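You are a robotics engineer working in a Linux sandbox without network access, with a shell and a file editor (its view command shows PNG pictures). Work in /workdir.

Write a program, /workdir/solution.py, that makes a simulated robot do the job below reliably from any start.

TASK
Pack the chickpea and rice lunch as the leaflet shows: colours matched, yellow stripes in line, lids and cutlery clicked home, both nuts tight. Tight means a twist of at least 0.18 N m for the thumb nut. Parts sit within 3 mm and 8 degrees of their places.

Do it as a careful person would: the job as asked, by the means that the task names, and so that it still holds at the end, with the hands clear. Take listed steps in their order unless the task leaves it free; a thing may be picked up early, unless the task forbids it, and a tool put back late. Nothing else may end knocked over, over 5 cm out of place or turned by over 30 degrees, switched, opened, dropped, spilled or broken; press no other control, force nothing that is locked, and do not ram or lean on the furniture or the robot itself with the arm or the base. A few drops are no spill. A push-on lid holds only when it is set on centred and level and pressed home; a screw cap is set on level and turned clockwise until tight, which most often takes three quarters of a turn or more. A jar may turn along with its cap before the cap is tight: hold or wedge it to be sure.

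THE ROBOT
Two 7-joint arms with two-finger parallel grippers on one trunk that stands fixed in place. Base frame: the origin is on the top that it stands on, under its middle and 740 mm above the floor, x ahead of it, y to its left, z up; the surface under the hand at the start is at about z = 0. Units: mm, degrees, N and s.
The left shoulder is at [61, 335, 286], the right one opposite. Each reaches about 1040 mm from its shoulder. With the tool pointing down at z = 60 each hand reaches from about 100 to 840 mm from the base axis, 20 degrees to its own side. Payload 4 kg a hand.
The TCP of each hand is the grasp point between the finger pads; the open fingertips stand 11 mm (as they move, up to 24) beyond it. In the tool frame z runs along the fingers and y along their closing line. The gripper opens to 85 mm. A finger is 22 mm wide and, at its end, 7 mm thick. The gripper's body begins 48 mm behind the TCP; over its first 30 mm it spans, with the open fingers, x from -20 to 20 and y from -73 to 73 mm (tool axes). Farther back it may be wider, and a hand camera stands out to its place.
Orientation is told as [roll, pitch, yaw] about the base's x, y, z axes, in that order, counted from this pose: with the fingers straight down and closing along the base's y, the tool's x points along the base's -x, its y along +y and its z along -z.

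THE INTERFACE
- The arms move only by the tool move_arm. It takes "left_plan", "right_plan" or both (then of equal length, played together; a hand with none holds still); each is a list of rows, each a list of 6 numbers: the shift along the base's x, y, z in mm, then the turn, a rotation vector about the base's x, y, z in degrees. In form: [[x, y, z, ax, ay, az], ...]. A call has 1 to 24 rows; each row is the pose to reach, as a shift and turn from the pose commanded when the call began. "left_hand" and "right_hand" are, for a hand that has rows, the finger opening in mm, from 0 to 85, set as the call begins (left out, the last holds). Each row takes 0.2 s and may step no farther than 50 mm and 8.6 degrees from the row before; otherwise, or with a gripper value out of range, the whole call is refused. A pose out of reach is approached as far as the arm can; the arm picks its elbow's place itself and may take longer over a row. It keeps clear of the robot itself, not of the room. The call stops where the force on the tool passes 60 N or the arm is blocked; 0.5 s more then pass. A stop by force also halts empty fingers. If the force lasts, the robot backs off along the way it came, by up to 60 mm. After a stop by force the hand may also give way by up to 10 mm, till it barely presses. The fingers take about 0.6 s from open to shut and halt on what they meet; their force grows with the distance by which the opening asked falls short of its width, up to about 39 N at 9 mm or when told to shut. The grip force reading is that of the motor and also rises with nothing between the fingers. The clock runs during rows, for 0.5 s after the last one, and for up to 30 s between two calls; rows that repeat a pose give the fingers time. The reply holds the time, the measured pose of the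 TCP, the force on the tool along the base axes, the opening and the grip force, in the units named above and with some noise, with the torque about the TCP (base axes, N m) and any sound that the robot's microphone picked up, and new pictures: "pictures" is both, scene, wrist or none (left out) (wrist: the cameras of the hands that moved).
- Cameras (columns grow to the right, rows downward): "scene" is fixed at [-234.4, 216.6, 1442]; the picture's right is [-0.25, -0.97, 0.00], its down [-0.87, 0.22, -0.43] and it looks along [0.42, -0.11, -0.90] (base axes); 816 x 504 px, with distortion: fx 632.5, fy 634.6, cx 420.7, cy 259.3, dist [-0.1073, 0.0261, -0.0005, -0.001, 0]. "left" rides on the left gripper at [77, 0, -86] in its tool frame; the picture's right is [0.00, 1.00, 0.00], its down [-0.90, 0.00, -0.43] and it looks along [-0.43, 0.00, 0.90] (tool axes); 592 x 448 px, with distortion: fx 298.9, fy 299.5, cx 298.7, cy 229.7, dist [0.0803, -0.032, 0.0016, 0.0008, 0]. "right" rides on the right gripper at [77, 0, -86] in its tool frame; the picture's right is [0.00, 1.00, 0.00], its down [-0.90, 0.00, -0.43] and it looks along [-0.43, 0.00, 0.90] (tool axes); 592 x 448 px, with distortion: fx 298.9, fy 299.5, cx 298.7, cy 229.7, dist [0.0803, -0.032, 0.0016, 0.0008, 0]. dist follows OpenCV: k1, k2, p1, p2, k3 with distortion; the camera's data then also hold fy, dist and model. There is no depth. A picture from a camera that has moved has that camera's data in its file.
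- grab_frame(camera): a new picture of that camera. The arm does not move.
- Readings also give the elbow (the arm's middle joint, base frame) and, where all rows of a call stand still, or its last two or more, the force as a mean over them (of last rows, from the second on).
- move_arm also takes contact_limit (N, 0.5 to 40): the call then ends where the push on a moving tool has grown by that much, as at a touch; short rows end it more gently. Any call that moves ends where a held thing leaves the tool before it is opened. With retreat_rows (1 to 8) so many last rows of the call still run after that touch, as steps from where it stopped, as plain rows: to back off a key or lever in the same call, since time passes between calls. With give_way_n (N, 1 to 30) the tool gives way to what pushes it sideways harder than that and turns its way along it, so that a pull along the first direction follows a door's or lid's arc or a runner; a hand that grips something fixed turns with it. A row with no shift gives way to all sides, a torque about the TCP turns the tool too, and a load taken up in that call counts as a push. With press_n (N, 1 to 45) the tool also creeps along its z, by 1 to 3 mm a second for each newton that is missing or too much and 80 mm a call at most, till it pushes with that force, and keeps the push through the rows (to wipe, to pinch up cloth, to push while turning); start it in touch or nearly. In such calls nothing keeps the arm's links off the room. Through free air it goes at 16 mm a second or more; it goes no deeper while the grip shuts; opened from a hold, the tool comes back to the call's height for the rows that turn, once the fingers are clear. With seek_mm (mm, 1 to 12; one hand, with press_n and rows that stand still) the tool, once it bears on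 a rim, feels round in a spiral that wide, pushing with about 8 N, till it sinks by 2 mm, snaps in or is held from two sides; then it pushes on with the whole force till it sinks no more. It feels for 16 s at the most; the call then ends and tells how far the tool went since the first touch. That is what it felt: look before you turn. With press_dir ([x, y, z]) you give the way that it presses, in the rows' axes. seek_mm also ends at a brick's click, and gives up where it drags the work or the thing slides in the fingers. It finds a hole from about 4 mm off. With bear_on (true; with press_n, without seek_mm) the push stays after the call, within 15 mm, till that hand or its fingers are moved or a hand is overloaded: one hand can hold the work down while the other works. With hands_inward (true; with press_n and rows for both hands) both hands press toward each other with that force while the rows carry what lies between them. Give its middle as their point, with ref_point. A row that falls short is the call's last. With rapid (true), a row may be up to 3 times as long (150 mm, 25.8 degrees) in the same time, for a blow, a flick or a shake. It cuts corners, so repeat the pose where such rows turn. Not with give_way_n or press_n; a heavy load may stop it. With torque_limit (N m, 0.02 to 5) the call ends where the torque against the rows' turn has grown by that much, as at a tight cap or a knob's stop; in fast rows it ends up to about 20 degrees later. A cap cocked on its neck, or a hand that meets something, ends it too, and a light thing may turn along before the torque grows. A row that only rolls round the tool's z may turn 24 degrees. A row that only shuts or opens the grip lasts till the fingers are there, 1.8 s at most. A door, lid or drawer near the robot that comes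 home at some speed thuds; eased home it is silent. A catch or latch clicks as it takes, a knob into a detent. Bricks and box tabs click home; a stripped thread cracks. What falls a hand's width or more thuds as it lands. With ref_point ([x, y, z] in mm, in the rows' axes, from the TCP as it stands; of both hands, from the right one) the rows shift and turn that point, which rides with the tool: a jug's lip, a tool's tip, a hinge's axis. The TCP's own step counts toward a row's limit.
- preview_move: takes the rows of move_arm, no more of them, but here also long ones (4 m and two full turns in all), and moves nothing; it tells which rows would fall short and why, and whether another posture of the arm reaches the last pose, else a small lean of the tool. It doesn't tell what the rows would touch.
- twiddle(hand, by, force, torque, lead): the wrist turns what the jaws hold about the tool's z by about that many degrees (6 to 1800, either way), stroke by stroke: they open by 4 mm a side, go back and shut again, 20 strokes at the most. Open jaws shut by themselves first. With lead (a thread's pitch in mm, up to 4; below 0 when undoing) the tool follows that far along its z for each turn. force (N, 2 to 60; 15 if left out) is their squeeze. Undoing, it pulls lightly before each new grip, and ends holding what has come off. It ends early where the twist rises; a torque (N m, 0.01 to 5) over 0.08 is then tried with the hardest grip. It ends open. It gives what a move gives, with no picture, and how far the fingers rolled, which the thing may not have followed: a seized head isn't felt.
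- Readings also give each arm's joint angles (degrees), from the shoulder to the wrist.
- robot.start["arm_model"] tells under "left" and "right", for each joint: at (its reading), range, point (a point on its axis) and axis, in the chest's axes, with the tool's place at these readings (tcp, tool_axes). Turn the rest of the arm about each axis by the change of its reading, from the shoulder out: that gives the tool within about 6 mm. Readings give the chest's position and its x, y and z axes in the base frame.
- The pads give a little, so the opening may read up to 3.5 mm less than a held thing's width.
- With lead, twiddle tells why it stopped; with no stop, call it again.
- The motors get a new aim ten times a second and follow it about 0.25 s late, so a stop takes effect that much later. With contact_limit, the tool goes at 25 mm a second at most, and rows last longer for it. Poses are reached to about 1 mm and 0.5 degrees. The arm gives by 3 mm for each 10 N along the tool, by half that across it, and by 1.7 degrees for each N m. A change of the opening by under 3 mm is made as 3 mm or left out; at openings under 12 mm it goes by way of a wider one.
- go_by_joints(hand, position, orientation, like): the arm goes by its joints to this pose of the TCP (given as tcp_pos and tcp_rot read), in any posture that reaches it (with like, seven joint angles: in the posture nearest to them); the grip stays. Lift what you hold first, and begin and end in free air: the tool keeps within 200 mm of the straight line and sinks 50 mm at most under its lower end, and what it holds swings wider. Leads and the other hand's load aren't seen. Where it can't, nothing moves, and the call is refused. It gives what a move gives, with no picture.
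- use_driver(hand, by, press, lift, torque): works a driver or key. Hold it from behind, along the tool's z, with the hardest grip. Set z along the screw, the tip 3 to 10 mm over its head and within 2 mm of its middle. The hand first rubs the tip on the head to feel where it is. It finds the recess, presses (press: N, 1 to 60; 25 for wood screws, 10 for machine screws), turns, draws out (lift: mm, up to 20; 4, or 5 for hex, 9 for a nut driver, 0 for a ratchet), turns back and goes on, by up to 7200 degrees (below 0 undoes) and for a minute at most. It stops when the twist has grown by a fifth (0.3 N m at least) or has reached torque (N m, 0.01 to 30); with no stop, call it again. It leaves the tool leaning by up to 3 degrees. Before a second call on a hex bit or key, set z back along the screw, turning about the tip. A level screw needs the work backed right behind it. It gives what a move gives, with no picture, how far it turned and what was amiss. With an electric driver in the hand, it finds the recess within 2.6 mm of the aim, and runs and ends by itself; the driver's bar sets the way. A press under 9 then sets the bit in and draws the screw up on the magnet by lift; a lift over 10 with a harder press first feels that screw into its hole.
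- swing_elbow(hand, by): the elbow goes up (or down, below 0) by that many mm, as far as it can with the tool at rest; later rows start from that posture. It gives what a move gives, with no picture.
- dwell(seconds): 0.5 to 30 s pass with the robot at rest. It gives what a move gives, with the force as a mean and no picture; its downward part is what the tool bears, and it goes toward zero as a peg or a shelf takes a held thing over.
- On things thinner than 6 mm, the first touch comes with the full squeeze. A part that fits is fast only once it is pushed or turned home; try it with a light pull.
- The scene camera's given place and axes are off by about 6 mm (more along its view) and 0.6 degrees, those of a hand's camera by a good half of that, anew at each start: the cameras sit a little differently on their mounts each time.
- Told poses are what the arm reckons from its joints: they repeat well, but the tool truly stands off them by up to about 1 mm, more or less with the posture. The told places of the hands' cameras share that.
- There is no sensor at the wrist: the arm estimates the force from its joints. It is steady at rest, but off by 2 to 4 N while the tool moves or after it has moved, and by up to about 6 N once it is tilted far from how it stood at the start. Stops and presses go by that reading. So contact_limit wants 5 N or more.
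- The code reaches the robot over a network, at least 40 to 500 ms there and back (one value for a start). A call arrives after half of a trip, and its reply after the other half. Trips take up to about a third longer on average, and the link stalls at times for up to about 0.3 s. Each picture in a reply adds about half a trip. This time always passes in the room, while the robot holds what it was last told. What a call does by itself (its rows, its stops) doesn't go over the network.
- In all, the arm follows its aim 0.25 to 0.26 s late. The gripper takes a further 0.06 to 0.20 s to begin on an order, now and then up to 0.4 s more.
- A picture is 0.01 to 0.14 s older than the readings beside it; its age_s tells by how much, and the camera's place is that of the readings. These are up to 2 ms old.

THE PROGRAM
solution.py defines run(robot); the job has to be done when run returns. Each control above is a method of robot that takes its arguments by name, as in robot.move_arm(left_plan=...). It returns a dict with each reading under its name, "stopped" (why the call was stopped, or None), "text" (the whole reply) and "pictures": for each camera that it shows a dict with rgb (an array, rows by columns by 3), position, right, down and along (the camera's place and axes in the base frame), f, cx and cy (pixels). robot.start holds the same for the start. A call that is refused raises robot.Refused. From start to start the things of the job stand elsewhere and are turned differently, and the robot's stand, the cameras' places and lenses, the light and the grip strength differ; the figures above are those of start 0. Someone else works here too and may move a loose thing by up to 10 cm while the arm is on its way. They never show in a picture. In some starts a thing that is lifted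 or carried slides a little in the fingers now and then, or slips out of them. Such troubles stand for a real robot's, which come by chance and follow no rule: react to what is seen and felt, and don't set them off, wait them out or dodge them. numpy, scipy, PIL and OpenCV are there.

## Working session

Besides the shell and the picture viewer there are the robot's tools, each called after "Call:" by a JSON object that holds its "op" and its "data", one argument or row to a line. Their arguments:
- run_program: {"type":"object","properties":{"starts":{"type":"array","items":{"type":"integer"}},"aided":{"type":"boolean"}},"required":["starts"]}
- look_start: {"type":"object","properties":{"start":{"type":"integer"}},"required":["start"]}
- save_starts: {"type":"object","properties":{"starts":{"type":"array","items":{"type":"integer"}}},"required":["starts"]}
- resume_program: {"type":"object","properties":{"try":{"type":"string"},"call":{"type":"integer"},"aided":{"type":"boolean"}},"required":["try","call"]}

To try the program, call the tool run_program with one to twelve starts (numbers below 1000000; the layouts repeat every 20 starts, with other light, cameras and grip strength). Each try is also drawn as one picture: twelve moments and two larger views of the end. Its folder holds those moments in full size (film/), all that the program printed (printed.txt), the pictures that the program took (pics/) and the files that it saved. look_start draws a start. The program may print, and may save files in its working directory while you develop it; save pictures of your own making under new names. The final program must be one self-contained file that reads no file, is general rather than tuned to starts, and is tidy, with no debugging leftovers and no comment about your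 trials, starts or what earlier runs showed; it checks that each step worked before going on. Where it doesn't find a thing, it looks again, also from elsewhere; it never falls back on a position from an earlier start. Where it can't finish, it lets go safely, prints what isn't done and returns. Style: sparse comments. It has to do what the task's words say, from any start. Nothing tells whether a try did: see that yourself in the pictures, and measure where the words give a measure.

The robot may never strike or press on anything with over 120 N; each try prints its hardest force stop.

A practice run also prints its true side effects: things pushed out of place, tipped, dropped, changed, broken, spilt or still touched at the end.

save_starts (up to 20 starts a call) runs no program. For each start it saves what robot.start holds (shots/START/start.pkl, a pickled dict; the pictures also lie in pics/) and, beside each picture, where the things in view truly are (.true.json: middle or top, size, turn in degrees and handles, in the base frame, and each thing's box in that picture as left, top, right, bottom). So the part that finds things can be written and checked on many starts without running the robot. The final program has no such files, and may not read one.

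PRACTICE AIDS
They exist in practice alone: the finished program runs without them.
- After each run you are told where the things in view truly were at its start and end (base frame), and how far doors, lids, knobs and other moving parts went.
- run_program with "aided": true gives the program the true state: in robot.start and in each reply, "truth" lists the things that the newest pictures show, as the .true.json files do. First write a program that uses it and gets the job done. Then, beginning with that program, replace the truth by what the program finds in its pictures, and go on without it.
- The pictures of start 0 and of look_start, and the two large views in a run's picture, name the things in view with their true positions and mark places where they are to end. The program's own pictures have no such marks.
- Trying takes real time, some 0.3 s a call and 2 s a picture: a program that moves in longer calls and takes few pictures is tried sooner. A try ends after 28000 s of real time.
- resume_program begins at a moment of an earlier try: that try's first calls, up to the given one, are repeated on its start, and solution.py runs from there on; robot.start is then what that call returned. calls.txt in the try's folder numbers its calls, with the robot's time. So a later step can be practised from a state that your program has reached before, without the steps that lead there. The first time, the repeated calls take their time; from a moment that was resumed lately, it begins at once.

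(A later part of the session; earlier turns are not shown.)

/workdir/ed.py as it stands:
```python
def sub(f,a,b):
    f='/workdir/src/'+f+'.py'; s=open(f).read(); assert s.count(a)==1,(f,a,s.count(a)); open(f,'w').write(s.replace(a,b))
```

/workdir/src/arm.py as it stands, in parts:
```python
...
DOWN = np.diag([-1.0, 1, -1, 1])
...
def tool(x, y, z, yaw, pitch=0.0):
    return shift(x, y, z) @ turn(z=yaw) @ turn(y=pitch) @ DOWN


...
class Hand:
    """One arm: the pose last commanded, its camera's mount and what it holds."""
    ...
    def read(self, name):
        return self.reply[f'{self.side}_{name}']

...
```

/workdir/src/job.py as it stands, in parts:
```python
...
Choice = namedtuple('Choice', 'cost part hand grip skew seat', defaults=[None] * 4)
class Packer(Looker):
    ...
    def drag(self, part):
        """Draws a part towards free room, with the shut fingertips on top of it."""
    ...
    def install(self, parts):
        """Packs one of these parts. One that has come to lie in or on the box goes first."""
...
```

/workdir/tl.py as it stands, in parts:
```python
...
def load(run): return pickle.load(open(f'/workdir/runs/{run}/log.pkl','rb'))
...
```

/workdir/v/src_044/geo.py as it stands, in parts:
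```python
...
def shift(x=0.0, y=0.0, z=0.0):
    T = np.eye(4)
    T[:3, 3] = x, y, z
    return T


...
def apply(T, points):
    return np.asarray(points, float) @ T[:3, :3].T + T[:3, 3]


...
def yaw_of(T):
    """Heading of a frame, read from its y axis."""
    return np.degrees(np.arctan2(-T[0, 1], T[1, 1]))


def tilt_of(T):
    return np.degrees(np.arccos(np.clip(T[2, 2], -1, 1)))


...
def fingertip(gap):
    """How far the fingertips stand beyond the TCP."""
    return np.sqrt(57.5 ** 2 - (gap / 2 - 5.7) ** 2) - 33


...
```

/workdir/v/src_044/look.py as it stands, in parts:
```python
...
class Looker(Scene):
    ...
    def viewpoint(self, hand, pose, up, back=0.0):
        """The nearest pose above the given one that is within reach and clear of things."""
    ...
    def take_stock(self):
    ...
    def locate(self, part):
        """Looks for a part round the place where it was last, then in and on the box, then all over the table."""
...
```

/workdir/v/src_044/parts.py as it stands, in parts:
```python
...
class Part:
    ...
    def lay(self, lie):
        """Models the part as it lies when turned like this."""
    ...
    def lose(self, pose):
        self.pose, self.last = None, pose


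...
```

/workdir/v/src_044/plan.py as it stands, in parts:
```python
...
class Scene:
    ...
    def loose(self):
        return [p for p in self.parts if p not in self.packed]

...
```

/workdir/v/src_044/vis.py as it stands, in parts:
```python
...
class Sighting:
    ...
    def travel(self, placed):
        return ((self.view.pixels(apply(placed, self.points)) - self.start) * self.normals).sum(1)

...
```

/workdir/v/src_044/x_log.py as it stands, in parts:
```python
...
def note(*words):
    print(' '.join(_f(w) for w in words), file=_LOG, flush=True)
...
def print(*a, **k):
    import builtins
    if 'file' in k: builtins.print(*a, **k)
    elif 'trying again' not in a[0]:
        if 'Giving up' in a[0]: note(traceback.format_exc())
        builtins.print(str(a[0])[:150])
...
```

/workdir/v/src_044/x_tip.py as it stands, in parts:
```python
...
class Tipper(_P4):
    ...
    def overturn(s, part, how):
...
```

Call:
{"op": "resume_program", "data": {
  "try": "043_start143",
  "call": 242
}}

```text
start 143: the program ran to its end; ended at 486 s after 7 calls; force stops 2, the hardest at 62 N; side effects: none; picture: runs/045_start143/film.png
truly, at the start (base frame, mm): deep lunch tier middle [473.0, 160.0, 70.0], turned -90.0 degrees; rice tub middle [277.0, 572.0, 29.0], turned -121.0 degrees; chickpea tub middle [181.0, 373.0, 28.0], turned 54.0 degrees; shallow lunch tier middle [556.0, 509.0, 28.0], turned 171.0 degrees; cilantro pot middle [226.0, -156.0, 21.0], turned -174.0 degrees; lemon pot middle [383.0, 187.0, 21.0], turned 0.0 degrees; yogurt pot middle [344.0, -267.0, 21.0], turned -176.0 degrees; chili pot middle [182.0, 175.0, 19.0], turned -3.0 degrees; lunch box cover middle [475.0, -140.0, 24.0], turned -90.0 degrees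; rice tub lid middle [305.0, 285.0, 12.0], turned -92.0 degrees; chickpea tub lid middle [305.0, 373.0, 12.0], turned -92.0 degrees; green pot cap middle [249.0, 29.0, 12.0], turned -173.0 degrees; yellow pot cap middle [184.0, -272.0, 9.0], turned -82.0 degrees; blue pot cap middle [318.0, -81.0, 12.0], turned 118.0 degrees; orange pot cap middle [187.0, -80.0, 11.0], turned 74.0 degrees; lunch spoon middle [259.0, 163.0, 12.0], turned 90.0 degrees
truly, at the end (base frame, mm): deep lunch tier middle [473.0, 160.0, 70.0], turned -90.0 degrees; rice tub middle [474.0, 202.0, 33.0], turned -90.0 degrees; chickpea tub middle [681.0, 545.0, 57.0], turned -95.0 degrees; shallow lunch tier middle [556.0, 509.0, 28.0], turned 171.0 degrees; cilantro pot middle [226.0, -156.0, 21.0], turned -174.0 degrees; lemon pot middle [383.0, 187.0, 21.0], turned 0.0 degrees; yogurt pot middle [344.0, -267.0, 21.0], turned -176.0 degrees; chili pot middle [182.0, 175.0, 19.0], turned -3.0 degrees; lunch box cover middle [475.0, -140.0, 24.0], turned -90.0 degrees; rice tub lid middle [305.0, 285.0, 12.0], turned -92.0 degrees; chickpea tub lid middle [305.0, 373.0, 12.0], turned -92.0 degrees; green pot cap middle [249.0, 29.0, 12.0], turned -173.0 degrees; yellow pot cap middle [184.0, -272.0, 9.0], turned -82.0 degrees; blue pot cap middle [318.0, -81.0, 12.0], turned 118.0 degrees; orange pot cap middle [187.0, -80.0, 11.0], turned 74.0 degrees; lunch spoon middle [259.0, 163.0, 12.0], turned 90.0 degrees
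Giving up: the left arm did not get through.
Not done: the shallow is not packed; the cover is not packed; the white lid is not packed; the red lid is not packed; the white tub is not packed; the
```

```bash
cd /workdir; cat runs/045_start143/log.txt | cut -c1-250 | head -30; cut -c1-420 runs/045_start143/replies.txt | head -12; tail -5 runs/043_start143/calls.txt; ls runs/043_start143/pics | tail -80 | grep png | tr '\n' ' '
```

```text
  call 5 go_by_joints stopped (left hand): the force on the tool passed its limit at 62 N (the readings are from after the stop); th []
  call 6 move_arm stopped in row 12 (left hand): the force on the tool passed its limit at 60 N (the readings are from after the []
blocked stopped in row 12 (left hand): the force on the tool passed its limit at 60 N (the readings are from after the stop); the commanded pose is now the measured one [355.5 510.1 350.0 y141.7 t0.0] [785.4 483.6 414.1 y178.5 t71.7] 435.42 73.80 [-8
Traceback (most recent call last):
  File "solution.py", line 1935, in run
    packer.pack()
    ~~~~~~~~~~~^^
  File "solution.py", line 2013, in pack
    s.take_stock()
    ~~~~~~~~~~~~^^
  File "solution.py", line 1286, in take_stock
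    hand.follow(hand.route(hand.park, lambda pose: self.passes(hand, pose)), 85)
    ~~~~~~~~~~~^^^^^^^^^^^^^^^^^^^^^^^^^^^^^^^^^^^^^^^^^^^^^^^^^^^^^^^^^^^^^^^^^
  File "solution.py", line 1003, in follow
    raise Blocked(f'the {self.side} arm did not get through')
<run_path>.Blocked: the left arm did not get through

cpu 0.10
1 go_by_joints {'hand': 'right', 'position': [330.0, -265.0, 350.0], 'orientation': [0, 0, -90], 'like': [-14, 0, 0, 100, 0, 80, 76]} => t: 469.2
left_tcp_pos: [715.4, 554.7, 127.2]
left_tcp_rot: [22.2, 47.5, 137.8]
left_force: [0.0, -0.7, 0.2]
left_moment: [0.18, 0.1, 0.01]
left_finger_gap: 84.7
left_grip_force: 0.0
left_joint angles: [-38.7, 86.5, -26.7, 3.1, 156.7, -104.8, -97.9]
left_elbow: [383.9, 596.8, 313.9]
right_tcp_pos: [330.4, -264.8, 350.3]
right_tcp_rot: [0.0, -0.1, -89.8]
right_force: [-0.3, -3.1, -0.1]
387 787.5 s move_arm
388 788.7 s move_arm
389 790.9 s preview_move
390 796.3 s move_arm
391 801.5 s move_arm
305_left.png 307_left.png 309_left.png 314_left.png 317_left.png 320_left.png 322_left.png 324_left.png 331_right.png 333_right.png 335_right.png 337_right.png 339_right.png 345_right.png 350_right.png 356_right.png 362_left.png 364_left.png 366_left.png 369_left.png 371_left.png 377_right.png 379_right.png 381_right.png 383_right.png 385_right.png 391_right.png 396_right.png 402_right.png 408_left.png 410_left.png 412_left.png 414_left.png 417_left.png 423_right.png 425_right.png 427_right.png 429_right.png 431_right.png 436_right.png 
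```

View /workdir/runs/045_start143/film.png

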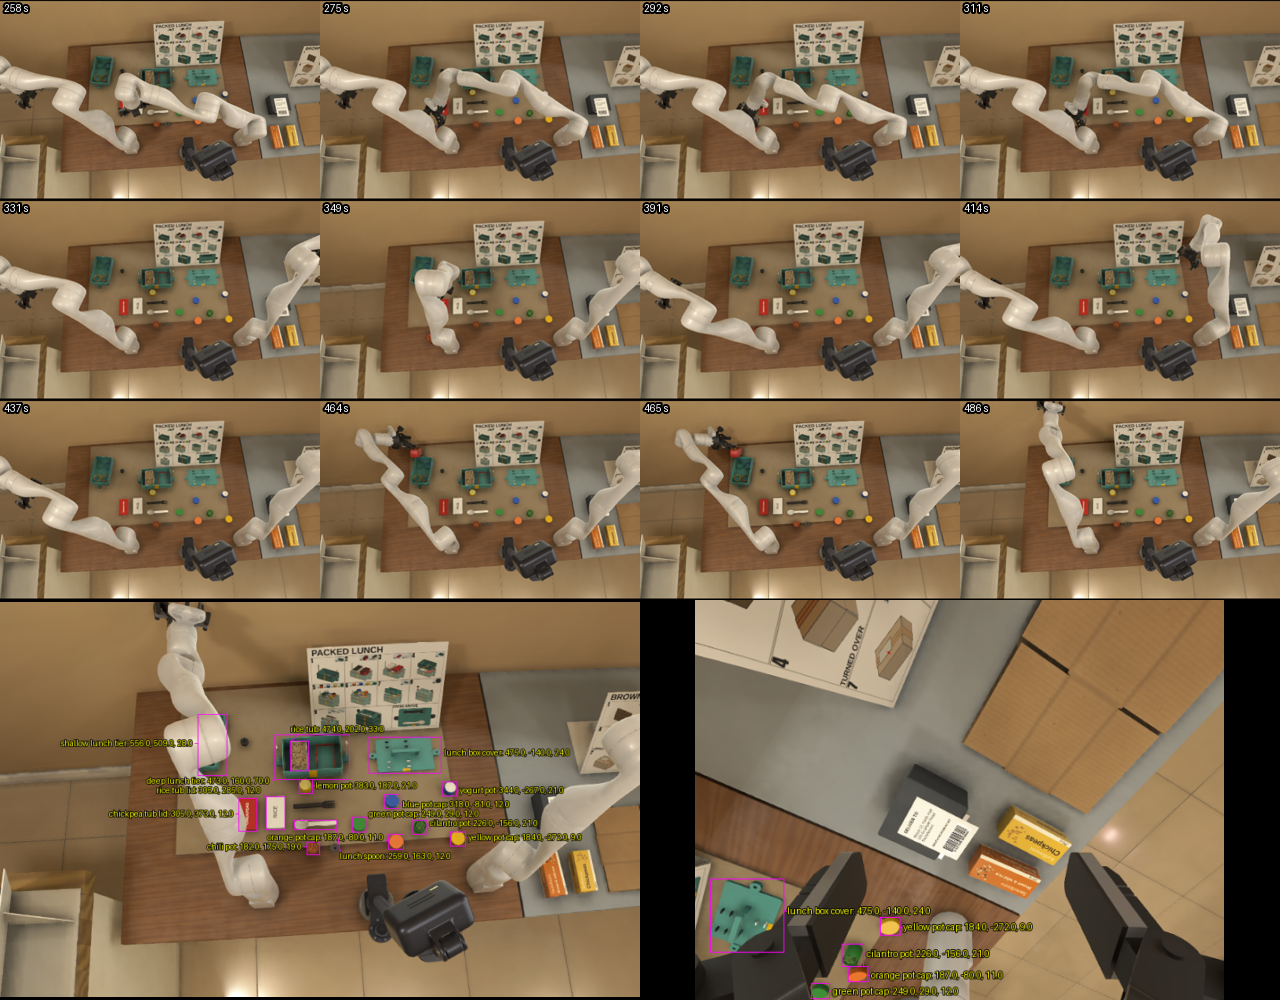

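```bash
cd /workdir; python3 - <<'EOF'
import json,glob
for f in sorted(glob.glob('runs/043_start143/pics/*.json')):
    p=json.load(open(f))
    n=int(f.split('/')[-1][:3])
    if 180<n<325: print(f.split('/')[-1], [round(v) for v in p.get('position',[])], [round(v,2) for v in p.get('along',[])], {k:v for k,v in p.items() if k in('t','time','age_s')})
EOF
ls runs/043_start143/film; grep -c . runs/043_start143/calls.txt; head -3 runs/045_start143/calls.txt; tail -12 runs/045_start143/calls.txt
```

```text
182_right.json [215, 366, 200] [-0.65, 0.63, -0.42] {'age_s': 0.017}
184_right.json [247, 344, 115] [-0.65, 0.63, -0.42] {'age_s': 0.029}
189_right.json [179, 434, 239] [-0.26, 0.1, -0.96] {'age_s': 0.023}
192_right.json [152, 469, 222] [-0.27, 0.09, -0.96] {'age_s': 0.036}
196_right.json [172, 380, 240] [-0.17, 0.19, -0.97] {'age_s': 0.027}
198_right.json [154, 441, 224] [-0.17, 0.19, -0.97] {'age_s': 0.04}
208_left.json [238, 364, 196] [-0.69, 0.6, -0.4] {'age_s': 0.037}
210_left.json [259, 321, 111] [-0.69, 0.6, -0.4] {'age_s': 0.016}
216_left.json [182, 407, 235] [-0.36, 0.02, -0.93] {'age_s': 0.017}
218_left.json [191, 442, 219] [-0.36, 0.02, -0.93] {'age_s': 0.036}
229_right.json [215, 374, 199] [-0.62, 0.67, -0.41] {'age_s': 0.029}
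231_right.json [246, 342, 112] [-0.62, 0.67, -0.41] {'age_s': 0.018}
241_left.json [189, 400, 236] [-0.35, 0.02, -0.94] {'age_s': 0.046}
243_left.json [169, 436, 219] [-0.35, 0.02, -0.94] {'age_s': 0.045}
252_right.json [215, 374, 199] [-0.61, 0.68, -0.41] {'age_s': 0.043}
254_right.json [246, 343, 113] [-0.62, 0.66, -0.41] {'age_s': 0.032}
264_left.json [188, 399, 237] [-0.34, 0.01, -0.94] {'age_s': 0.017}
266_left.json [168, 436, 219] [-0.35, 0.02, -0.94] {'age_s': 0.017}
272_left.json [173, 429, 154] [-0.36, 0.02, -0.93] {'age_s': 0.024}
273_left.json [173, 429, 154] [-0.36, 0.02, -0.93] {'age_s': 0.019}
280_left.json [290, 498, 356] [-0.4, 0.14, -0.9] {'age_s': 0.029}
284_left.json [179, 590, 355] [0.22, -0.37, -0.9] {'age_s': 0.031}
286_left.json [75, 480, 262] [0.43, -0.0, -0.9] {'age_s': 0.037}
288_left.json [33, 542, 211] [0.43, -0.01, -0.9] {'age_s': 0.046}
290_left.json [76, 478, 262] [0.43, 0.0, -0.9] {'age_s': 0.041}
292_left.json [33, 542, 211] [0.43, -0.0, -0.9] {'age_s': 0.022}
295_left.json [75, 480, 262] [0.43, 0.0, -0.9] {'age_s': 0.047}
297_left.json [33, 542, 212] [0.43, 0.0, -0.9] {'age_s': 0.036}
299_left.json [75, 479, 261] [0.43, -0.0, -0.9] {'age_s': 0.021}
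301_left.json [33, 542, 211] [0.43, -0.0, -0.9] {'age_s': 0.016}
303_left.json [76, 479, 262] [0.43, 0.0, -0.9] {'age_s': 0.024}
305_left.json [33, 542, 212] [0.43, -0.0, -0.91] {'age_s': 0.029}
307_left.json [76, 479, 261] [0.43, 0.0, -0.9] {'age_s': 0.037}
309_left.json [33, 542, 212] [0.43, -0.0, -0.9] {'age_s': 0.032}
314_left.json [322, 453, 416] [0.21, 0.38, -0.9] {'age_s': 0.041}
317_left.json [533, 323, 416] [0.21, 0.38, -0.9] {'age_s': 0.021}
320_left.json [292, 224, 416] [0.22, 0.38, -0.9] {'age_s': 0.038}
322_left.json [291, -6, 416] [0.22, 0.37, -0.9] {'age_s': 0.027}
324_left.json [532, 74, 416] [0.22, 0.37, -0.9] {'age_s': 0.038}
00_0s.png
01_21s.png
02_61s.png
03_90s.png
04_130s.png
05_190s.png
06_242s.png
07_349s.png
08_437s.png
09_544s.png
10_754s.png
11_801s.png
391
1 1.1 s move_arm
2 5.1 s go_by_joints
3 10.4 s move_arm
238 459.6 s move_arm
239 459.7 s preview_move
240 463.7 s move_arm
241 464.4 s move_arm
242 465.4 s swing_elbow
243 465.5 s grab_frame
244 469.2 s go_by_joints
245 474.6 s move_arm
246 476.1 s move_arm
247 478.5 s move_arm
248 482.8 s go_by_joints
249 486.0 s move_arm
```

View /workdir/runs/043_start143/film.png

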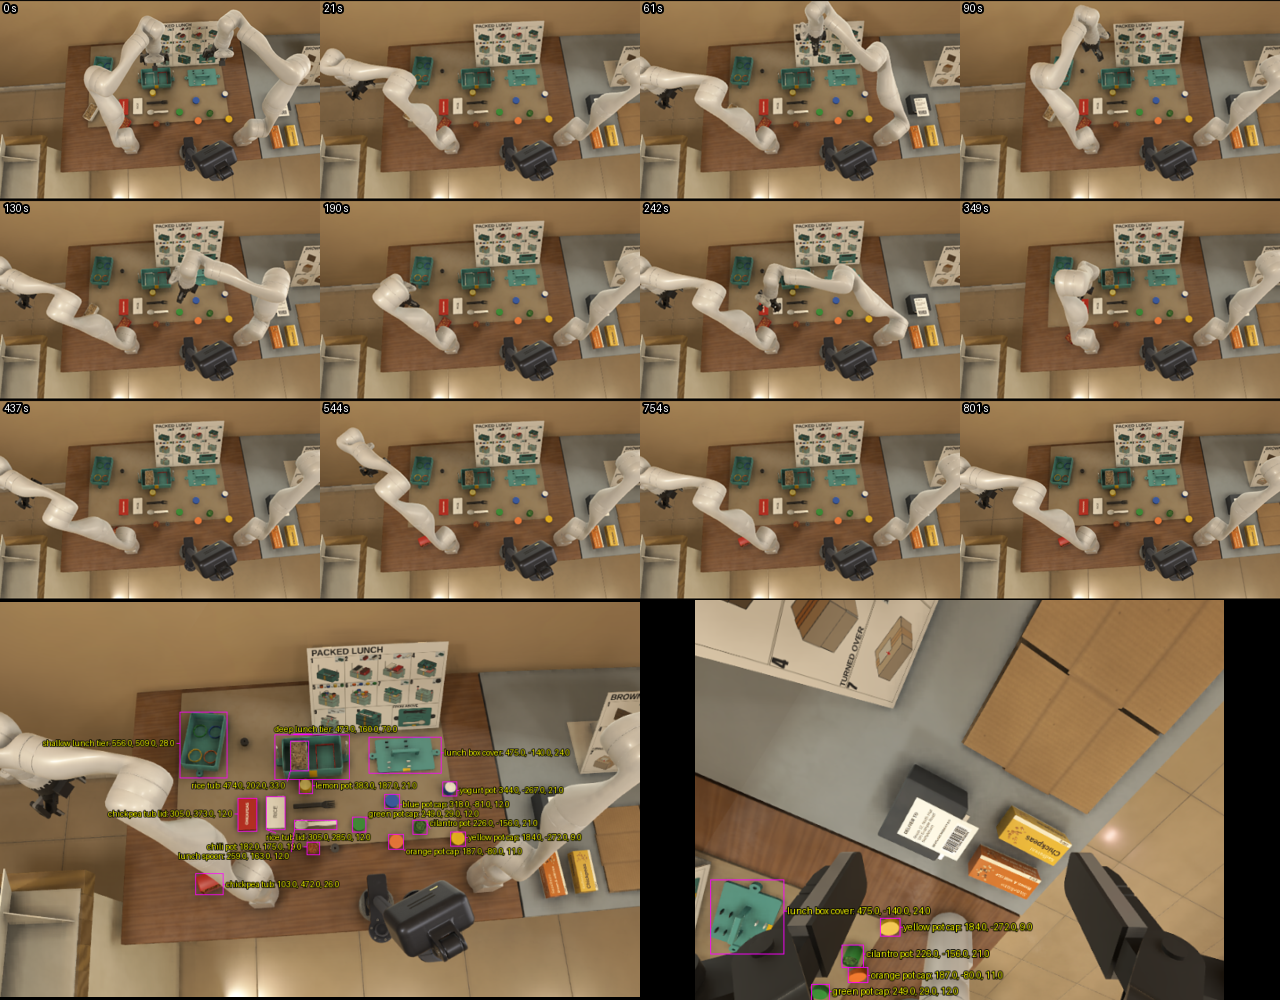

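```bash
cd /workdir; cat src/x_tip.py; cat src/x_drop.py; cat src/x_scramble.py; sed -n 20,110p runs/044_start143/log.txt | cut -c1-200
```

```text
_AWAY = [None]
_tg, _rt = tipping_grips, righted
def tipping_grips(part):
    for cost, grip in _tg(part):
        if _AWAY[0] is None: yield cost, grip
        elif tilt_of(grip @ DOWN) > 27 and grip[:2, 2] @ part.lie[:2, 2] > -0.1: yield abs(abs(tilt_of(grip @ DOWN) - 45) - 10) / 12, grip
def righted(lie, grip):
    return _rt(lie, grip) if _AWAY[0] is None or tilt_of(grip @ DOWN) < 27 else _turned(lie, grip)
def _turned(lie, grip):
    axis = np.cross((0, 0, 1), grip[:3, 2])
    lie = twist(degrees=90 * axis / np.linalg.norm(axis)) @ lie
    if _AWAY[0] == 'side':
        lie = turn(z=-np.degrees(np.arctan2(lie[1, 2], lie[0, 2]))) @ lie
    return lie
_P4 = Packer
class Tipper(_P4):
    def step(s, part, away):
        _AWAY[0] = away
        for _ in range(5):
            try:
                if not s.busy.load:
                    if part.pose is None or not s.fetch([part]): break
                if s.busy.load:
                    s.deliver(s.busy); note('TIPPED', part.name, away, part.lie[:3, 2], part.pose); _AWAY[0] = None
                    return True
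            except (Trouble, s.robot.Refused) as trouble:
                note('trouble', trouble)
        _AWAY[0] = None
        if s.busy.load: s.put_down(s.busy)
        return False
    def overturn(s, part, how):
        pose = part.pose @ turn(z=-90)
        part.lay(turn(z=90)).pose = pose; part.tipped = True
        if not s.step(part, 'side'): return
        if how == 'long':
            pose = part.pose @ turn(z=-90)
            part.lay(turn(z=90) @ part.lie).pose = pose
        if how != 'side':
            s.step(part, how)
class Packer(_P4):
    def pack(s):
        s.take_stock()
        s.r = r = np.random.default_rng(int(abs(s.robot.start['left_tcp_pos'][1]) * 10) + 1)
        s.drops = [str(r.choice(['pot', 'pot', 'cap', 'nut', 'tub']))]
        s.__class__ = Tipper
        for kind in r.permutation(['pot', 'cap', 'nut', 'tub', 'lid'])[:3]:
            ps = [p for p in s.parts if p.kind == kind and p.pose is not None]
            part = min(ps, key=lambda p: -p.pose[0, 3] + r.uniform(0, 120))
            how = str(r.choice({'tub': ['long', 'down'], 'lid': ['down'], 'cap': ['down']}.get(kind, ['side', 'down'])))
            note('##### PART', part.name, how)
            s.overturn(part, how)
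            s.travel(s.busy, s.viewpoint(s.busy, tool(*s.busy.aim[:3, 3], yaw_of(s.busy.aim)), 170))
            at = part.last if part.pose is None else part.pose
            part.lay(np.eye(4)).lose(shift(*r.normal(0, 30, 2), 80) @ at)
            try: s.locate(part)
            except Trouble as e: note('TROUBLE', e)
        s.__class__ = Packer; s.failures = []
        note('##### JOB', s.drops)
        s.take_stock = lambda: None
        super().pack()
    def check_hold(s, hand, view):
        part = hand.load
        if part.kind in s.drops:
            s.drops.remove(part.kind)
            hand.go(raised(hand.aim, 15) @ turn(y=s.r.choice([-25, 25])))
            hand.load = None; part.lose(hand.pose @ hand.hold); hand.play([hand.aim] * 3, 85)
            note('##### DROP', part.name, part.last)
            raise Trouble('dropped on purpose')
        return super().check_hold(hand, view)
_P4 = Packer
class Packer(_P4):
    def pack(s):
        s.r = r = np.random.default_rng(int(abs(s.robot.start['left_tcp_pos'][1]) * 10) + 5)
        s.drops = ['tub', 'pot', 'cap', 'cap']
        super().pack()
    def install(s, parts):
        if parts[0].kind == 'cover': raise SystemError('enough')
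        super().install(parts)
    def check_hold(s, hand, view):
        part = hand.load
        if part.kind in s.drops and s.r.uniform() < 0.6:
            s.drops.remove(part.kind)
            hand.go(shift(*s.r.normal(0, 12, 2), 10) @ hand.aim @ turn(y=s.r.uniform(-20, 20)))
            hand.load = None; part.lose(hand.pose @ hand.hold); hand.play([hand.aim] * 3, 85)
            note('##### DROP', part.name, part.last)
            raise Trouble('dropped on purpose')
        return super().check_hold(hand, view)
from scipy.spatial import cKDTree
_P3 = Packer
class Mover(_P3):
    force = place = None
    def choose(s, part, hands):
        return super().choose(part, hands) if s.force is None else s.force
    def clearing(s, hand):
        return super().clearing(hand) if s.place is None else s.place
    def free(s, part, T):
        w = apply(T, part.skin)[:, :2]
        if min(np.hypot(*(w - (60, k * 332)).T).min() for k in (1, -1)) < 62: return False
        return all(cKDTree(apply(p.pose, p.skin)[:, :2]).query(w)[0].min() > 13 and np.hypot(*(p.pose[:2, 3] - T[:2, 3])) > 30 for p in s.standing(part))
    def both(s, part, T):
        offers = []; width = GRIPS[part.kind][0]
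        level = copy.copy(part); level.pose = T
        for skew, hand, (cost, grip) in product([np.eye(4), *skews(level)], s.hands, grips(part)):
            cost += tilt_of(skew) + hand.strain(part.pose @ skew @ grip) + 0.3 * hand.strain(T @ skew @ grip)
            if cost < np.inf: offers.append((cost, hand, grip, skew))
        for cost, hand, grip, skew in sorted(offers, key=lambda o: o[0])[:150]:
            grip = raised(grip, min(2, max(0, 1.5 - s.headroom(part.pose @ skew @ grip, width))))
            if s.cost(hand, part, T @ skew @ grip, width + 12) + s.cost(hand, part, part.pose @ skew @ grip, width + 12) < np.inf:
                return Choice(cost, part, hand, grip, skew, None)
    def move(s, part, sample, hard):
        n = 0
        for k in range(3000):
            T = sample()
            if not s.free(part, T): continue
            n += 1
            if n > 25: break
            if not hard(part, T): continue
            c = s.both(part, T)
            if c is None: continue
            note('SCRAMBLE', part.name, T, c.hand.side, c.grip, tilt_of(c.skew))
            for _ in range(3):
                try:
                    if part.pose is None: s.locate(part)
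                    s.force = c
                    if not s.busy.load: s.fetch([part])
                    s.force, s.place = None, T @ c.skew
                    s.put_down(s.busy); s.place = None; part.pose = T; note('SCRAMBLE done'); return
                except (Trouble, s.robot.Refused) as trouble:
                    s.force = s.place = None; note('TROUBLE scramble', trouble)
            if s.busy.load: s.put_down(s.busy)
            return
        note('SCRAMBLE none', part.name, n)
class Packer(_P3):
    def pack(s):
        M = Mover(s.robot); M.take_stock()
        r = np.random.default_rng(int(abs(s.robot.start['left_tcp_pos'][1]) * 10)); P = {p.name: p for p in M.parts}
        dx, dy = M.deep.pose[:2, 3]
        def hard(part, T):
            keep, part.pose = part.pose, T
            M.setting = lambda *a: (0, None); c = M.choose(part, M.hands); del M.setting
            part.pose = keep
            return c.hand is not None and (apply(T @ c.skew @ c.grip, (0, 0, -WRIST))[0] < 70 or tilt_of(c.skew) > 1)
        M.move(P['fork'], lambda: shift(dx - 58 - r.uniform(42, 58), dy + r.uniform(-45, 45), MAT) @ turn(z=r.choice([90, -90]) + r.normal(0, 3)), lambda *a: True)
        for name in ('red tub', 'white lid'):
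            M.move(P[name], lambda: shift(r.uniform(112, 135), r.choice([r.uniform(215, 290), r.uniform(400, 470)]), 0) @ turn(z=r.uniform(0, 360)), hard)
        M.finish()
        note('SCRAMBLED')
        for h, m in zip(s.hands, M.hands): h.take(m.reply, moved=True)
        _JOB[:] = [s]
        super().pack()
  view 19 call 59 right [478.3 -137.8 136.5 y-104.6 t0.1] (0.11 0.11 0.25) [21, 31, -5, 98, 3, 50, 48]
  view 20 call 61 right [477.7 -137.7 195.7 y165.5 t0.1] (-0.19 0.16 -0.15) [38, 27, 20, 94, -10, 61, -29]
  view 21 call 63 right [478.7 -138.6 135.8 y75.2 t0.1] (0.31 -0.29 -0.10) [52, 36, 42, 100, -29, 56, -103]
mount right (2.07 -3.17 0.00 -0.00 -0.00 0.23 -0.94 1.35 5.76 0.02 -0.20 -0.32) 0.73 [474.9 -140.1 6.0 y-89.6 t0.0]
  view 22 call 69 left [472.9 159.9 196.0 y-63.4 t0.2] (-0.05 -0.05 0.00) [17, 25, -7, 96, 4, 59, -142]
  view 23 call 71 left [473.3 159.7 171.9 y-153.0 t0.1] (0.15 -0.15 -0.05) [2, 30, -31, 97, 18, 57, -66]
  view 24 call 73 left [473.0 160.1 196.1 y116.9 t0.2] (0.00 0.05 0.05) [-13, 37, -57, 95, 33, 67, 11]
  view 25 call 76 left [472.5 159.9 172.1 y27.2 t0.3] (-0.25 -0.05 0.05) [-7, 34, -45, 97, 28, 60, 105]
mount left (0.19 0.37 0.00 0.00 -0.01 -0.20 -0.42 2.01 6.20 0.07 -0.09 -0.03) 0.72 [473.4 159.8 6.0 y-90.2 t0.0]
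===== red tub 13.89 right [0.0 -13.4 42.9 y-90.0 t40.0] 8.00 False
  view 26 call 83 right [165.8 392.5 128.1 y-48.2 t37.4] (-0.22 -0.08 0.18) [58, 63, -25, 50, -16, 59, 68]
  view 27 call 85 right [152.0 427.5 109.0 y-47.9 t38.8] (-0.17 -0.10 -0.13) [62, 69, -25, 41, -16, 61, 67]
measure red tub [126.6 429.8 0.5 y42.6 t0.4] 0.90 [126.8 429.6 0.0 y42.6 t0.0] 0.88 False
TROUBLE the right arm cannot get there
===== red tub 13.53 right [-0.0 -13.4 42.9 y90.0 t40.0] 8.00 False
  view 28 call 90 right [137.4 449.1 182.4 y132.6 t41.0] (0.20 0.08 0.15) [71, 66, 5, 31, -46, 74, -110]
  view 29 call 92 right [158.8 414.1 96.4 y132.7 t40.9] (-0.14 0.02 0.05) [69, 66, 4, 49, -49, 63, -95]
measure red tub [126.5 430.1 0.2 y42.2 t0.4] 0.63 [126.1 430.7 0.0 y42.2 t0.0] 0.63 False
TROUBLE the right arm cannot get there
===== red tub 14.91 right [-0.0 -31.4 45.0 y90.0 t30.0] 8.00 False
  view 30 call 96 right [167.8 395.9 177.5 y132.0 t30.8] (-0.18 0.15 0.17) [72, 61, 10, 38, -40, 78, -110]
  view 31 call 98 right [166.2 402.1 98.3 y132.6 t30.8] (0.12 -0.13 -0.14) [72, 66, 9, 40, -41, 71, -106]
measure red tub [126.6 430.3 0.3 y42.5 t0.4] 0.67 [126.0 430.5 0.0 y42.6 t0.0] 0.67 False
TROUBLE the right arm cannot get there
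===== red tub 14.99 right [0.0 -31.4 45.0 y-90.0 t30.0] 8.00 False
  view 32 call 103 right [172.6 377.8 133.0 y-47.4 t31.0] (-0.09 -0.07 0.19) [60, 63, -26, 46, -8, 65, 63]
  view 33 call 105 right [160.3 415.2 109.2 y-47.5 t30.6] (0.23 0.18 0.04) [64, 70, -24, 34, -7, 69, 61]
measure red tub [127.1 429.3 0.6 y42.5 t0.7] 0.91 [126.7 429.5 0.0 y42.5 t0.0] 0.89 False
TROUBLE the right arm cannot get there
===== red tub 15.72 right [0.0 -13.4 42.9 y-90.0 t40.0] 8.00 False
  view 34 call 109 right [165.2 392.8 125.4 y-47.6 t39.8] (-0.19 0.13 0.06) [56, 64, -29, 52, -14, 56, 70]
  view 35 call 111 right [152.8 427.5 108.7 y-47.6 t40.1] (0.07 0.06 -0.15) [60, 69, -28, 43, -14, 58, 68]
measure red tub [126.8 429.8 0.5 y42.5 t0.4] 0.92 [127.0 429.6 0.0 y42.5 t0.0] 0.89 False
TROUBLE the right arm cannot get there
===== red tub 15.88 right [-0.0 -3.4 42.9 y90.0 t40.0] 8.00 False
  view 36 call 117 right [126.4 456.0 181.8 y132.4 t40.9] (0.04 -0.12 -0.18) [75, 66, 16, 31, -56, 75, -109]
  view 37 call 119 right [156.3 421.2 96.2 y132.3 t40.7] (0.17 -0.25 -0.10) [73, 66, 15, 47, -60, 67, -94]
measure red tub [127.1 430.1 0.4 y42.2 t0.6] 0.64 [126.1 430.6 0.0 y42.2 t0.0] 0.63 False
TROUBLE the right arm cannot get there
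===== red tub 16.29 right [-0.0 -34.4 42.9 y90.0 t40.0] 0.00 False
  view 38 call 123 right [157.4 430.6 182.1 y132.0 t40.0] (-0.33 -0.07 0.11) [75, 58, 17, 50, -56, 64, -94]
  view 39 call 125 right [171.9 399.3 95.9 y132.5 t39.7] (0.24 0.27 -0.12) [73, 60, 14, 62, -61, 57, -80]
measure red tub [126.2 430.3 0.3 y42.4 t0.7] 0.70 [125.8 430.8 0.0 y42.4 t0.0] 0.69 False
TROUBLE the right arm cannot get there
===== red tub 16.57 left [-0.0 -23.4 42.9 y90.0 t40.0] 15.00 False
  view 40 call 134 left [130.5 446.3 180.2 y132.4 t42.0] (0.17 0.07 -0.13) [-15, 16, -15, 138, 26, 67, 34]
  view 41 call 136 left [156.4 406.2 96.3 y132.0 t42.4] (-0.23 -0.40 0.11) [-6, 35, -16, 138, 28, 54, 17]
measure red tub [126.9 429.2 0.5 y42.2 t0.6] 0.69 [125.9 430.5 0.0 y42.1 t0.0] 0.65 False
  view 42 call 142 left [146.7 413.3 42.0 y131.8 t41.8] (1.99 -1.09 -1.22) [-4, 45, -11, 140, 37, 41, 9]
before [-0.1 1.7 -0.0 y0.1 t0.1] 0.53 False 2.58
grip red tub 57.60 30.30 [-1.2, 0.2, 2.0]
  view 43 call 143 left [146.7 413.2 42.8 y132.0 t41.8] (1.99 -1.19 -0.42) [-4, 45, -11, 141, 37, 41, 9]
held (-2.10 -0.17 1.23)
put down red tub [355.2 525.8 48.5 y-90.4 t40.1]
===== red tub 2.09 left [0.0 -21.0 47.8 y90.0 t0.0] 0.00 True
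  view 44 call 153 left [359.6 472.6 163.8 y-90.4 t0.1] (0.26 -0.12 0.00) [-4, 15, 26, 120, -9, 46, -53]
  view 45 call 155 left [355.3 529.2 112.6 y-91.7 t0.7] (-0.14 0.20 -0.20) [-15, 24, 24, 121, -15, 38, -39]
measure red tub [354.3 497.6 5.4 y177.9 t0.1] 0.72 [354.3 497.9 6.0 y178.0 t0.0] 0.75 True
  view 46 call 161 left [355.1 518.4 53.6 y-92.1 t0.2] (0.02 -0.46 -0.19) [-19, 32, 19, 124, -21, 27, -34]
before [0.3 0.7 0.0 y-0.1 t0.0] 0.64 False 0.50
grip red tub 51.90 31.40 [-0.7, 0.4, -0.3]
  view 47 call 162 left [354.6 518.5 53.9 y-92.1 t0.1] (-0.48 -0.36 0.11) [-19, 31, 19, 124, -21, 27, -34]
held (-0.20 0.25 0.04)
  view 48 call 165 left [434.8 117.7 204.1 y-179.8 t0.4] (0.19 -0.15 0.22) [27, 22, -3, 99, 1, 59, -31]
hold 0.58 (-0.33 0.02 -0.08) 0.63 (0.03 0.03 -0.42) 0.43 0.67
box [474.0 160.3 6.0 y-90.2 t0.0] [-0.5 0.6 0.0 y-0.0 t0.0] 0.62
  view 49 call 167 left [494.4 118.3 71.8 y-179.8 t0.2] (-0.33 -0.10 -0.02) [25, 40, -2, 97, 2, 44, -28]
hold 0.18 (-1.40 0.64 -0.00) 0.36 (3.43 0.02 1.84) 4.59 0.67
put down red tub [351.7 500.3 54.1 y-179.8 t4.4]
===== red tub 2.32 left [0.0 -21.0 47.8 y90.0 t0.0] 0.00 True
  view 50 call 175 left [306.8 499.8 163.8 y179.8 t0.0] (0.17 -0.32 0.00) [-30, 11, 6, 125, -2, 44, 37]
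  view 51 call 177 left [361.9 499.7 112.2 y179.3 t0.4] (0.05 -0.18 -0.26) [-26, 22, 4, 122, -3, 36, 34]
measure red tub [331.0 501.2 5.7 y89.2 t1.1] 0.76 [330.8 500.6 6.0 y89.3 t0.0] 0.73 True
  view 52 call 183 left [351.7 500.8 53.6 y179.2 t0.1] (-0.05 0.50 -0.18) [-28, 30, 3, 126, -4, 24, 35]
before [-0.1 1.0 0.0 y0.3 t0.0] 0.64 False 0.53
grip red tub 51.90 30.60 [0.8, 0.8, -0.2]
  view 53 call 184 left [351.8 500.7 53.7 y179.2 t0.1] (0.05 0.40 -0.08) [-28, 30, 3, 126, -4, 24, 35]
held (-1.02 0.26 -0.11)
  call 187 move_arm stopped in row 7 (left hand): the held thing left the tool; the commanded pose is now the measured one []
TROUBLE the red tub slipped out of the fingers
  view 54 call 189 left [375.6 446.1 270.5 y129.4 t0.1] (0.19 0.03 0.25) [-23, 6, -3, 107, 0, 67, 71]
  view 55 call 192 left [375.0 446.2 269.5 y-90.7 t0.1] (-0.11 0.08 -0.25) [-13, 6, 9, 107, -1, 67, -67]
located red tub (0.00 0.00 1.00) [356.5 474.1 4.0 y90.0 t0.5]
===== red tub 2.57 left [0.0 21.0 47.8 y90.0 t0.0] 0.00 True
  view 56 call 194 left [289.7 474.6 161.1 y-179.8 t0.4] (-0.19 0.19 -0.05) [-32, 8, 1, 130, -1, 42, 33]
  view 57 call 196 left [345.1 473.6 111.6 y-179.8 t0.4] (0.10 -0.06 -0.07) [-28, 20, 0, 126, -1, 34, 28]
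measure red tub [355.8 473.7 5.9 y90.0 t0.3] 0.79 [356.0 473.7 6.0 y90.0 t0.0] 0.79 True
   relief 0.50 46 0.72
  view 58 call 202 left [334.6 473.7 54.5 y179.9 t0.2] (-0.36 -0.01 0.71) [-28, 28, 0, 131, 0, 21, 28]
before [-0.1 0.1 0.1 y0.1 t0.0] 0.61 False 0.79
grip red tub 51.90 30.90 [-0.2, -0.1, 3.1]
```

```bash
cd /workdir; export OMP_NUM_THREADS=1 OPENBLAS_NUM_THREADS=1; cat > e6.py <<'EOF'
from ed import sub
sub('job', '''            return tool(*apply(part.pose, (0, 0, part.height)), yaw, pitch) @ shift(z=-fingertip(0))
''', '''            return tool(*apply(part.pose, (0, 0, part.height)), yaw, pitch) @ shift(9 * np.sign(pitch), 0, -fingertip(0))
''')
EOF
python3 e6.py
python3 - <<'EOF'
src=open('/workdir/src/x_tip.py').read()
head=src[:src.index('class Packer(_P4):')]
open('/workdir/src/x_drag.py','w').write(head+'''
class Packer(_P4):
    """tips the red tub on its side, lays it as near the left shoulder as it can, then has it dragged"""
    def pack(s):
        s.take_stock()
        part = next(p for p in s.parts if p.name == 'red tub')
        s.__class__ = Tipper
        s.overturn(part, 'long')
        s.__class__ = Packer
        s.travel(s.busy, s.viewpoint(s.busy, tool(*s.busy.aim[:3, 3], yaw_of(s.busy.aim)), 170))
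        part.lay(np.eye(4)).lose(part.last if part.pose is None else part.pose)
        s.locate(part)
        lid = next(p for p in s.parts if p.name == 'white lid')
        strain = Hand.strain
        for p, least in ((part, 30), (part, 10), (part, 30), (lid, 30), (lid, 10)):
            s.choose = lambda p, hands: Choice(np.inf, p)
            Hand.strain = lambda h, pose: strain(h, pose) if tilt_of(pose @ DOWN) > least else np.inf
            try:
                note('##### DRAG', p.name, p.pose)
                s.drag(p)
            except Trouble as t: note('TROUBLE', t)
            del s.choose; Hand.strain = strain
            if p.pose is None: s.locate(p)
        s.failures = []
        for _ in range(2): s.install([p for p in s.loose() if p.kind == 'tub'])
''')
EOF
python3 build.py x_log x_drag; python3 t61.py 0 100 | grep -v "GRIP after 0"
```

```text
1 red tub lie[ 0.  0. -1.] [98 423 0 y-18 t0] lt40 GRIP after 1: l [146 428 32 y-18 t55] cost 2.2 []
8 white lid lie[ 0.  0. -1.] [94 442 0 y-76 t0] lt40 lt40 lt40 lt40 GRIP after 4: l [167 401 23 y-76 t60] cost 7.1 []
20 white lid lie[ 0.  0. -1.] [104 476 0 y162 t0] lt40 lt40 GRIP after 2: l [156 492 22 y-18 t55] cost 1.6 []
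26 white lid lie[ 0.  0. -1.] [154 432 0 y-132 t0] rt40 rt40 GRIP after 2: l [210 459 26 y-132 t12] cost 9.1 []
60 red tub lie[1. 0. 0.] [89 247 0 y-3 t0] rt20 GRIP after 1: r [113 229 84 y-3 t55] cost 0.0 []
63 blue pot lie[1. 0. 0.] [89 432 0 y-178 t0] lt40 GRIP after 1: l [104 451 30 y-178 t40] cost 8.9 []
78 red tub lie[ 0. -1.  0.] [122 451 0 y-59 t0] lt40 GRIP after 1: l [158 402 36 y-59 t60] cost 3.1 []
80 white lid lie[ 0.  0. -1.] [87 248 0 y-146 t0] rt40 GRIP after 1: l [135 256 23 y34 t50] cost 5.8 []
91 red tub lie[ 0. -1.  0.] [138 475 0 y105 t0] lt20 GRIP after 1: l [163 421 36 y-75 t60] cost 5.3 []
95 nut lie[1. 0. 0.] [110 426 0 y137 t0] lt40 lt40 lt40 lt20 lt20 lt20 GRIP after 6: l [210 449 30 y137 t30] cost 10.2 []
```

Call:
{"op": "run_program", "data": {
  "starts": [0,1]
}}

```text
start 0: the program ran to its end; ended at 913 s after 377 calls; force stops 0; side effects: none; picture: runs/046_start0/film.png
truly, at the start (base frame, mm): deep lunch tier middle [473.0, 60.0, 70.0], turned -90.0 degrees; rice tub middle [333.0, 495.0, 29.0], turned -30.0 degrees; chickpea tub middle [536.0, 249.0, 29.0], turned 96.0 degrees; shallow lunch tier middle [535.0, 394.0, 28.0], turned -166.0 degrees; cilantro pot middle [380.0, -239.0, 21.0], turned 98.0 degrees; lemon pot middle [321.0, -27.0, 21.0], turned 116.0 degrees; yogurt pot middle [369.0, -338.0, 21.0], turned -103.0 degrees; chili pot middle [375.0, 99.0, 21.0], turned 12.0 degrees; lunch box cover middle [475.0, -240.0, 24.0], turned -90.0 degrees; rice tub lid middle [202.0, 119.0, 12.0], turned 46.0 degrees; chickpea tub lid middle [218.0, 320.0, 12.0], turned -121.0 degrees; green pot cap middle [276.0, -160.0, 12.0], turned 37.0 degrees; yellow pot cap middle [178.0, -234.0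, 10.0], turned 119.0 degrees; blue pot cap middle [281.0, -397.0, 9.0], turned 151.0 degrees; orange pot cap middle [183.0, -133.0, 10.0], turned -23.0 degrees; lunch spoon middle [210.0, -7.0, 12.0], turned 165.0 degrees
truly, at the end (base frame, mm): deep lunch tier middle [473.0, 60.0, 70.0], turned -90.0 degrees; rice tub middle [474.0, 102.0, 33.0], turned -90.0 degrees; chickpea tub middle [473.0, 18.0, 33.0], turned 90.0 degrees; shallow lunch tier middle [535.0, 394.0, 28.0], turned -166.0 degrees; cilantro pot middle [380.0, -239.0, 21.0], turned 98.0 degrees; lemon pot middle [321.0, -27.0, 21.0], turned 116.0 degrees; yogurt pot middle [369.0, -338.0, 21.0], turned -103.0 degrees; chili pot middle [375.0, 99.0, 21.0], turned 12.0 degrees; lunch box cover middle [475.0, -240.0, 24.0], turned -90.0 degrees; rice tub lid middle [203.0, 119.0, 12.0], turned 46.0 degrees; chickpea tub lid middle [218.0, 320.0, 12.0], turned -121.0 degrees; green pot cap middle [276.0, -160.0, 12.0], turned 37.0 degrees; yellow pot cap middle [178.0, -234.0, 10.0], turned 119.0 degrees; blue pot cap middle [281.0, -397.0, 9.0], turned 151.0 degrees; orange pot cap middle [183.0, -133.0, 10.0], turned -23.0 degrees; lunch spoon middle [210.0, -7.0, 12.0], turned 165.0 degrees
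Not done: the shallow is not packed; the cover is not packed; the white lid is not packed; the red lid is not packed; the orange cap is not packed; th

start 1: the program ran to its end; ended at 1021 s after 447 calls; force stops 0; side effects: none; picture: runs/046_start1/film.png
truly, at the start (base frame, mm): deep lunch tier middle [473.0, 160.0, 70.0], turned -90.0 degrees; rice tub middle [305.0, 622.0, 27.0], turned 156.0 degrees; chickpea tub middle [237.0, 468.0, 29.0], turned -83.0 degrees; shallow lunch tier middle [549.0, 442.0, 28.0], turned -6.0 degrees; cilantro pot middle [260.0, -62.0, 21.0], turned -76.0 degrees; lemon pot middle [284.0, 270.0, 21.0], turned 123.0 degrees; yogurt pot middle [177.0, -68.0, 19.0], turned -69.0 degrees; chili pot middle [276.0, -171.0, 21.0], turned 41.0 degrees; lunch box cover middle [473.0, -154.0, 24.0], turned -90.0 degrees; rice tub lid middle [197.0, 85.0, 12.0], turned -87.0 degrees; chickpea tub lid middle [305.0, 373.0, 12.0], turned -92.0 degrees; green pot cap middle [364.0, 156.0, 12.0], turned -91.0 degrees; yellow pot cap middle [207.0, -135.0, 12.0], turned 165.0 degrees; blue pot cap middle [194.0, 16.0, 12.0], turned -173.0 degrees; orange pot cap middle [339.0, -244.0, 12.0], turned 34.0 degrees; lunch spoon middle [208.0, 178.0, 12.0], turned 7.0 degrees
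truly, at the end (base frame, mm): deep lunch tier middle [473.0, 160.0, 70.0], turned -90.0 degrees; rice tub middle [474.0, 203.0, 33.0], turned 90.0 degrees; chickpea tub middle [474.0, 119.0, 33.0], turned -90.0 degrees; shallow lunch tier middle [549.0, 442.0, 28.0], turned -6.0 degrees; cilantro pot middle [260.0, -62.0, 21.0], turned -76.0 degrees; lemon pot middle [284.0, 270.0, 21.0], turned 123.0 degrees; yogurt pot middle [177.0, -68.0, 19.0], turned -69.0 degrees; chili pot middle [276.0, -171.0, 21.0], turned 41.0 degrees; lunch box cover middle [473.0, -154.0, 24.0], turned -90.0 degrees; rice tub lid middle [198.0, 86.0, 12.0], turned -88.0 degrees; chickpea tub lid middle [305.0, 373.0, 12.0], turned -92.0 degrees; green pot cap middle [364.0, 156.0, 12.0], turned -91.0 degrees; yellow pot cap middle [207.0, -135.0, 12.0], turned 165.0 degrees; blue pot cap middle [194.0, 16.0, 12.0], turned -173.0 degrees; orange pot cap middle [339.0, -244.0, 12.0], turned 34.0 degrees; lunch spoon middle [208.0, 178.0, 12.0], turned 7.0 degrees
Not done: the shallow is not packed; the cover is not packed; the white lid is not packed; the red lid is not packed; the orange cap is not packed; th
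```

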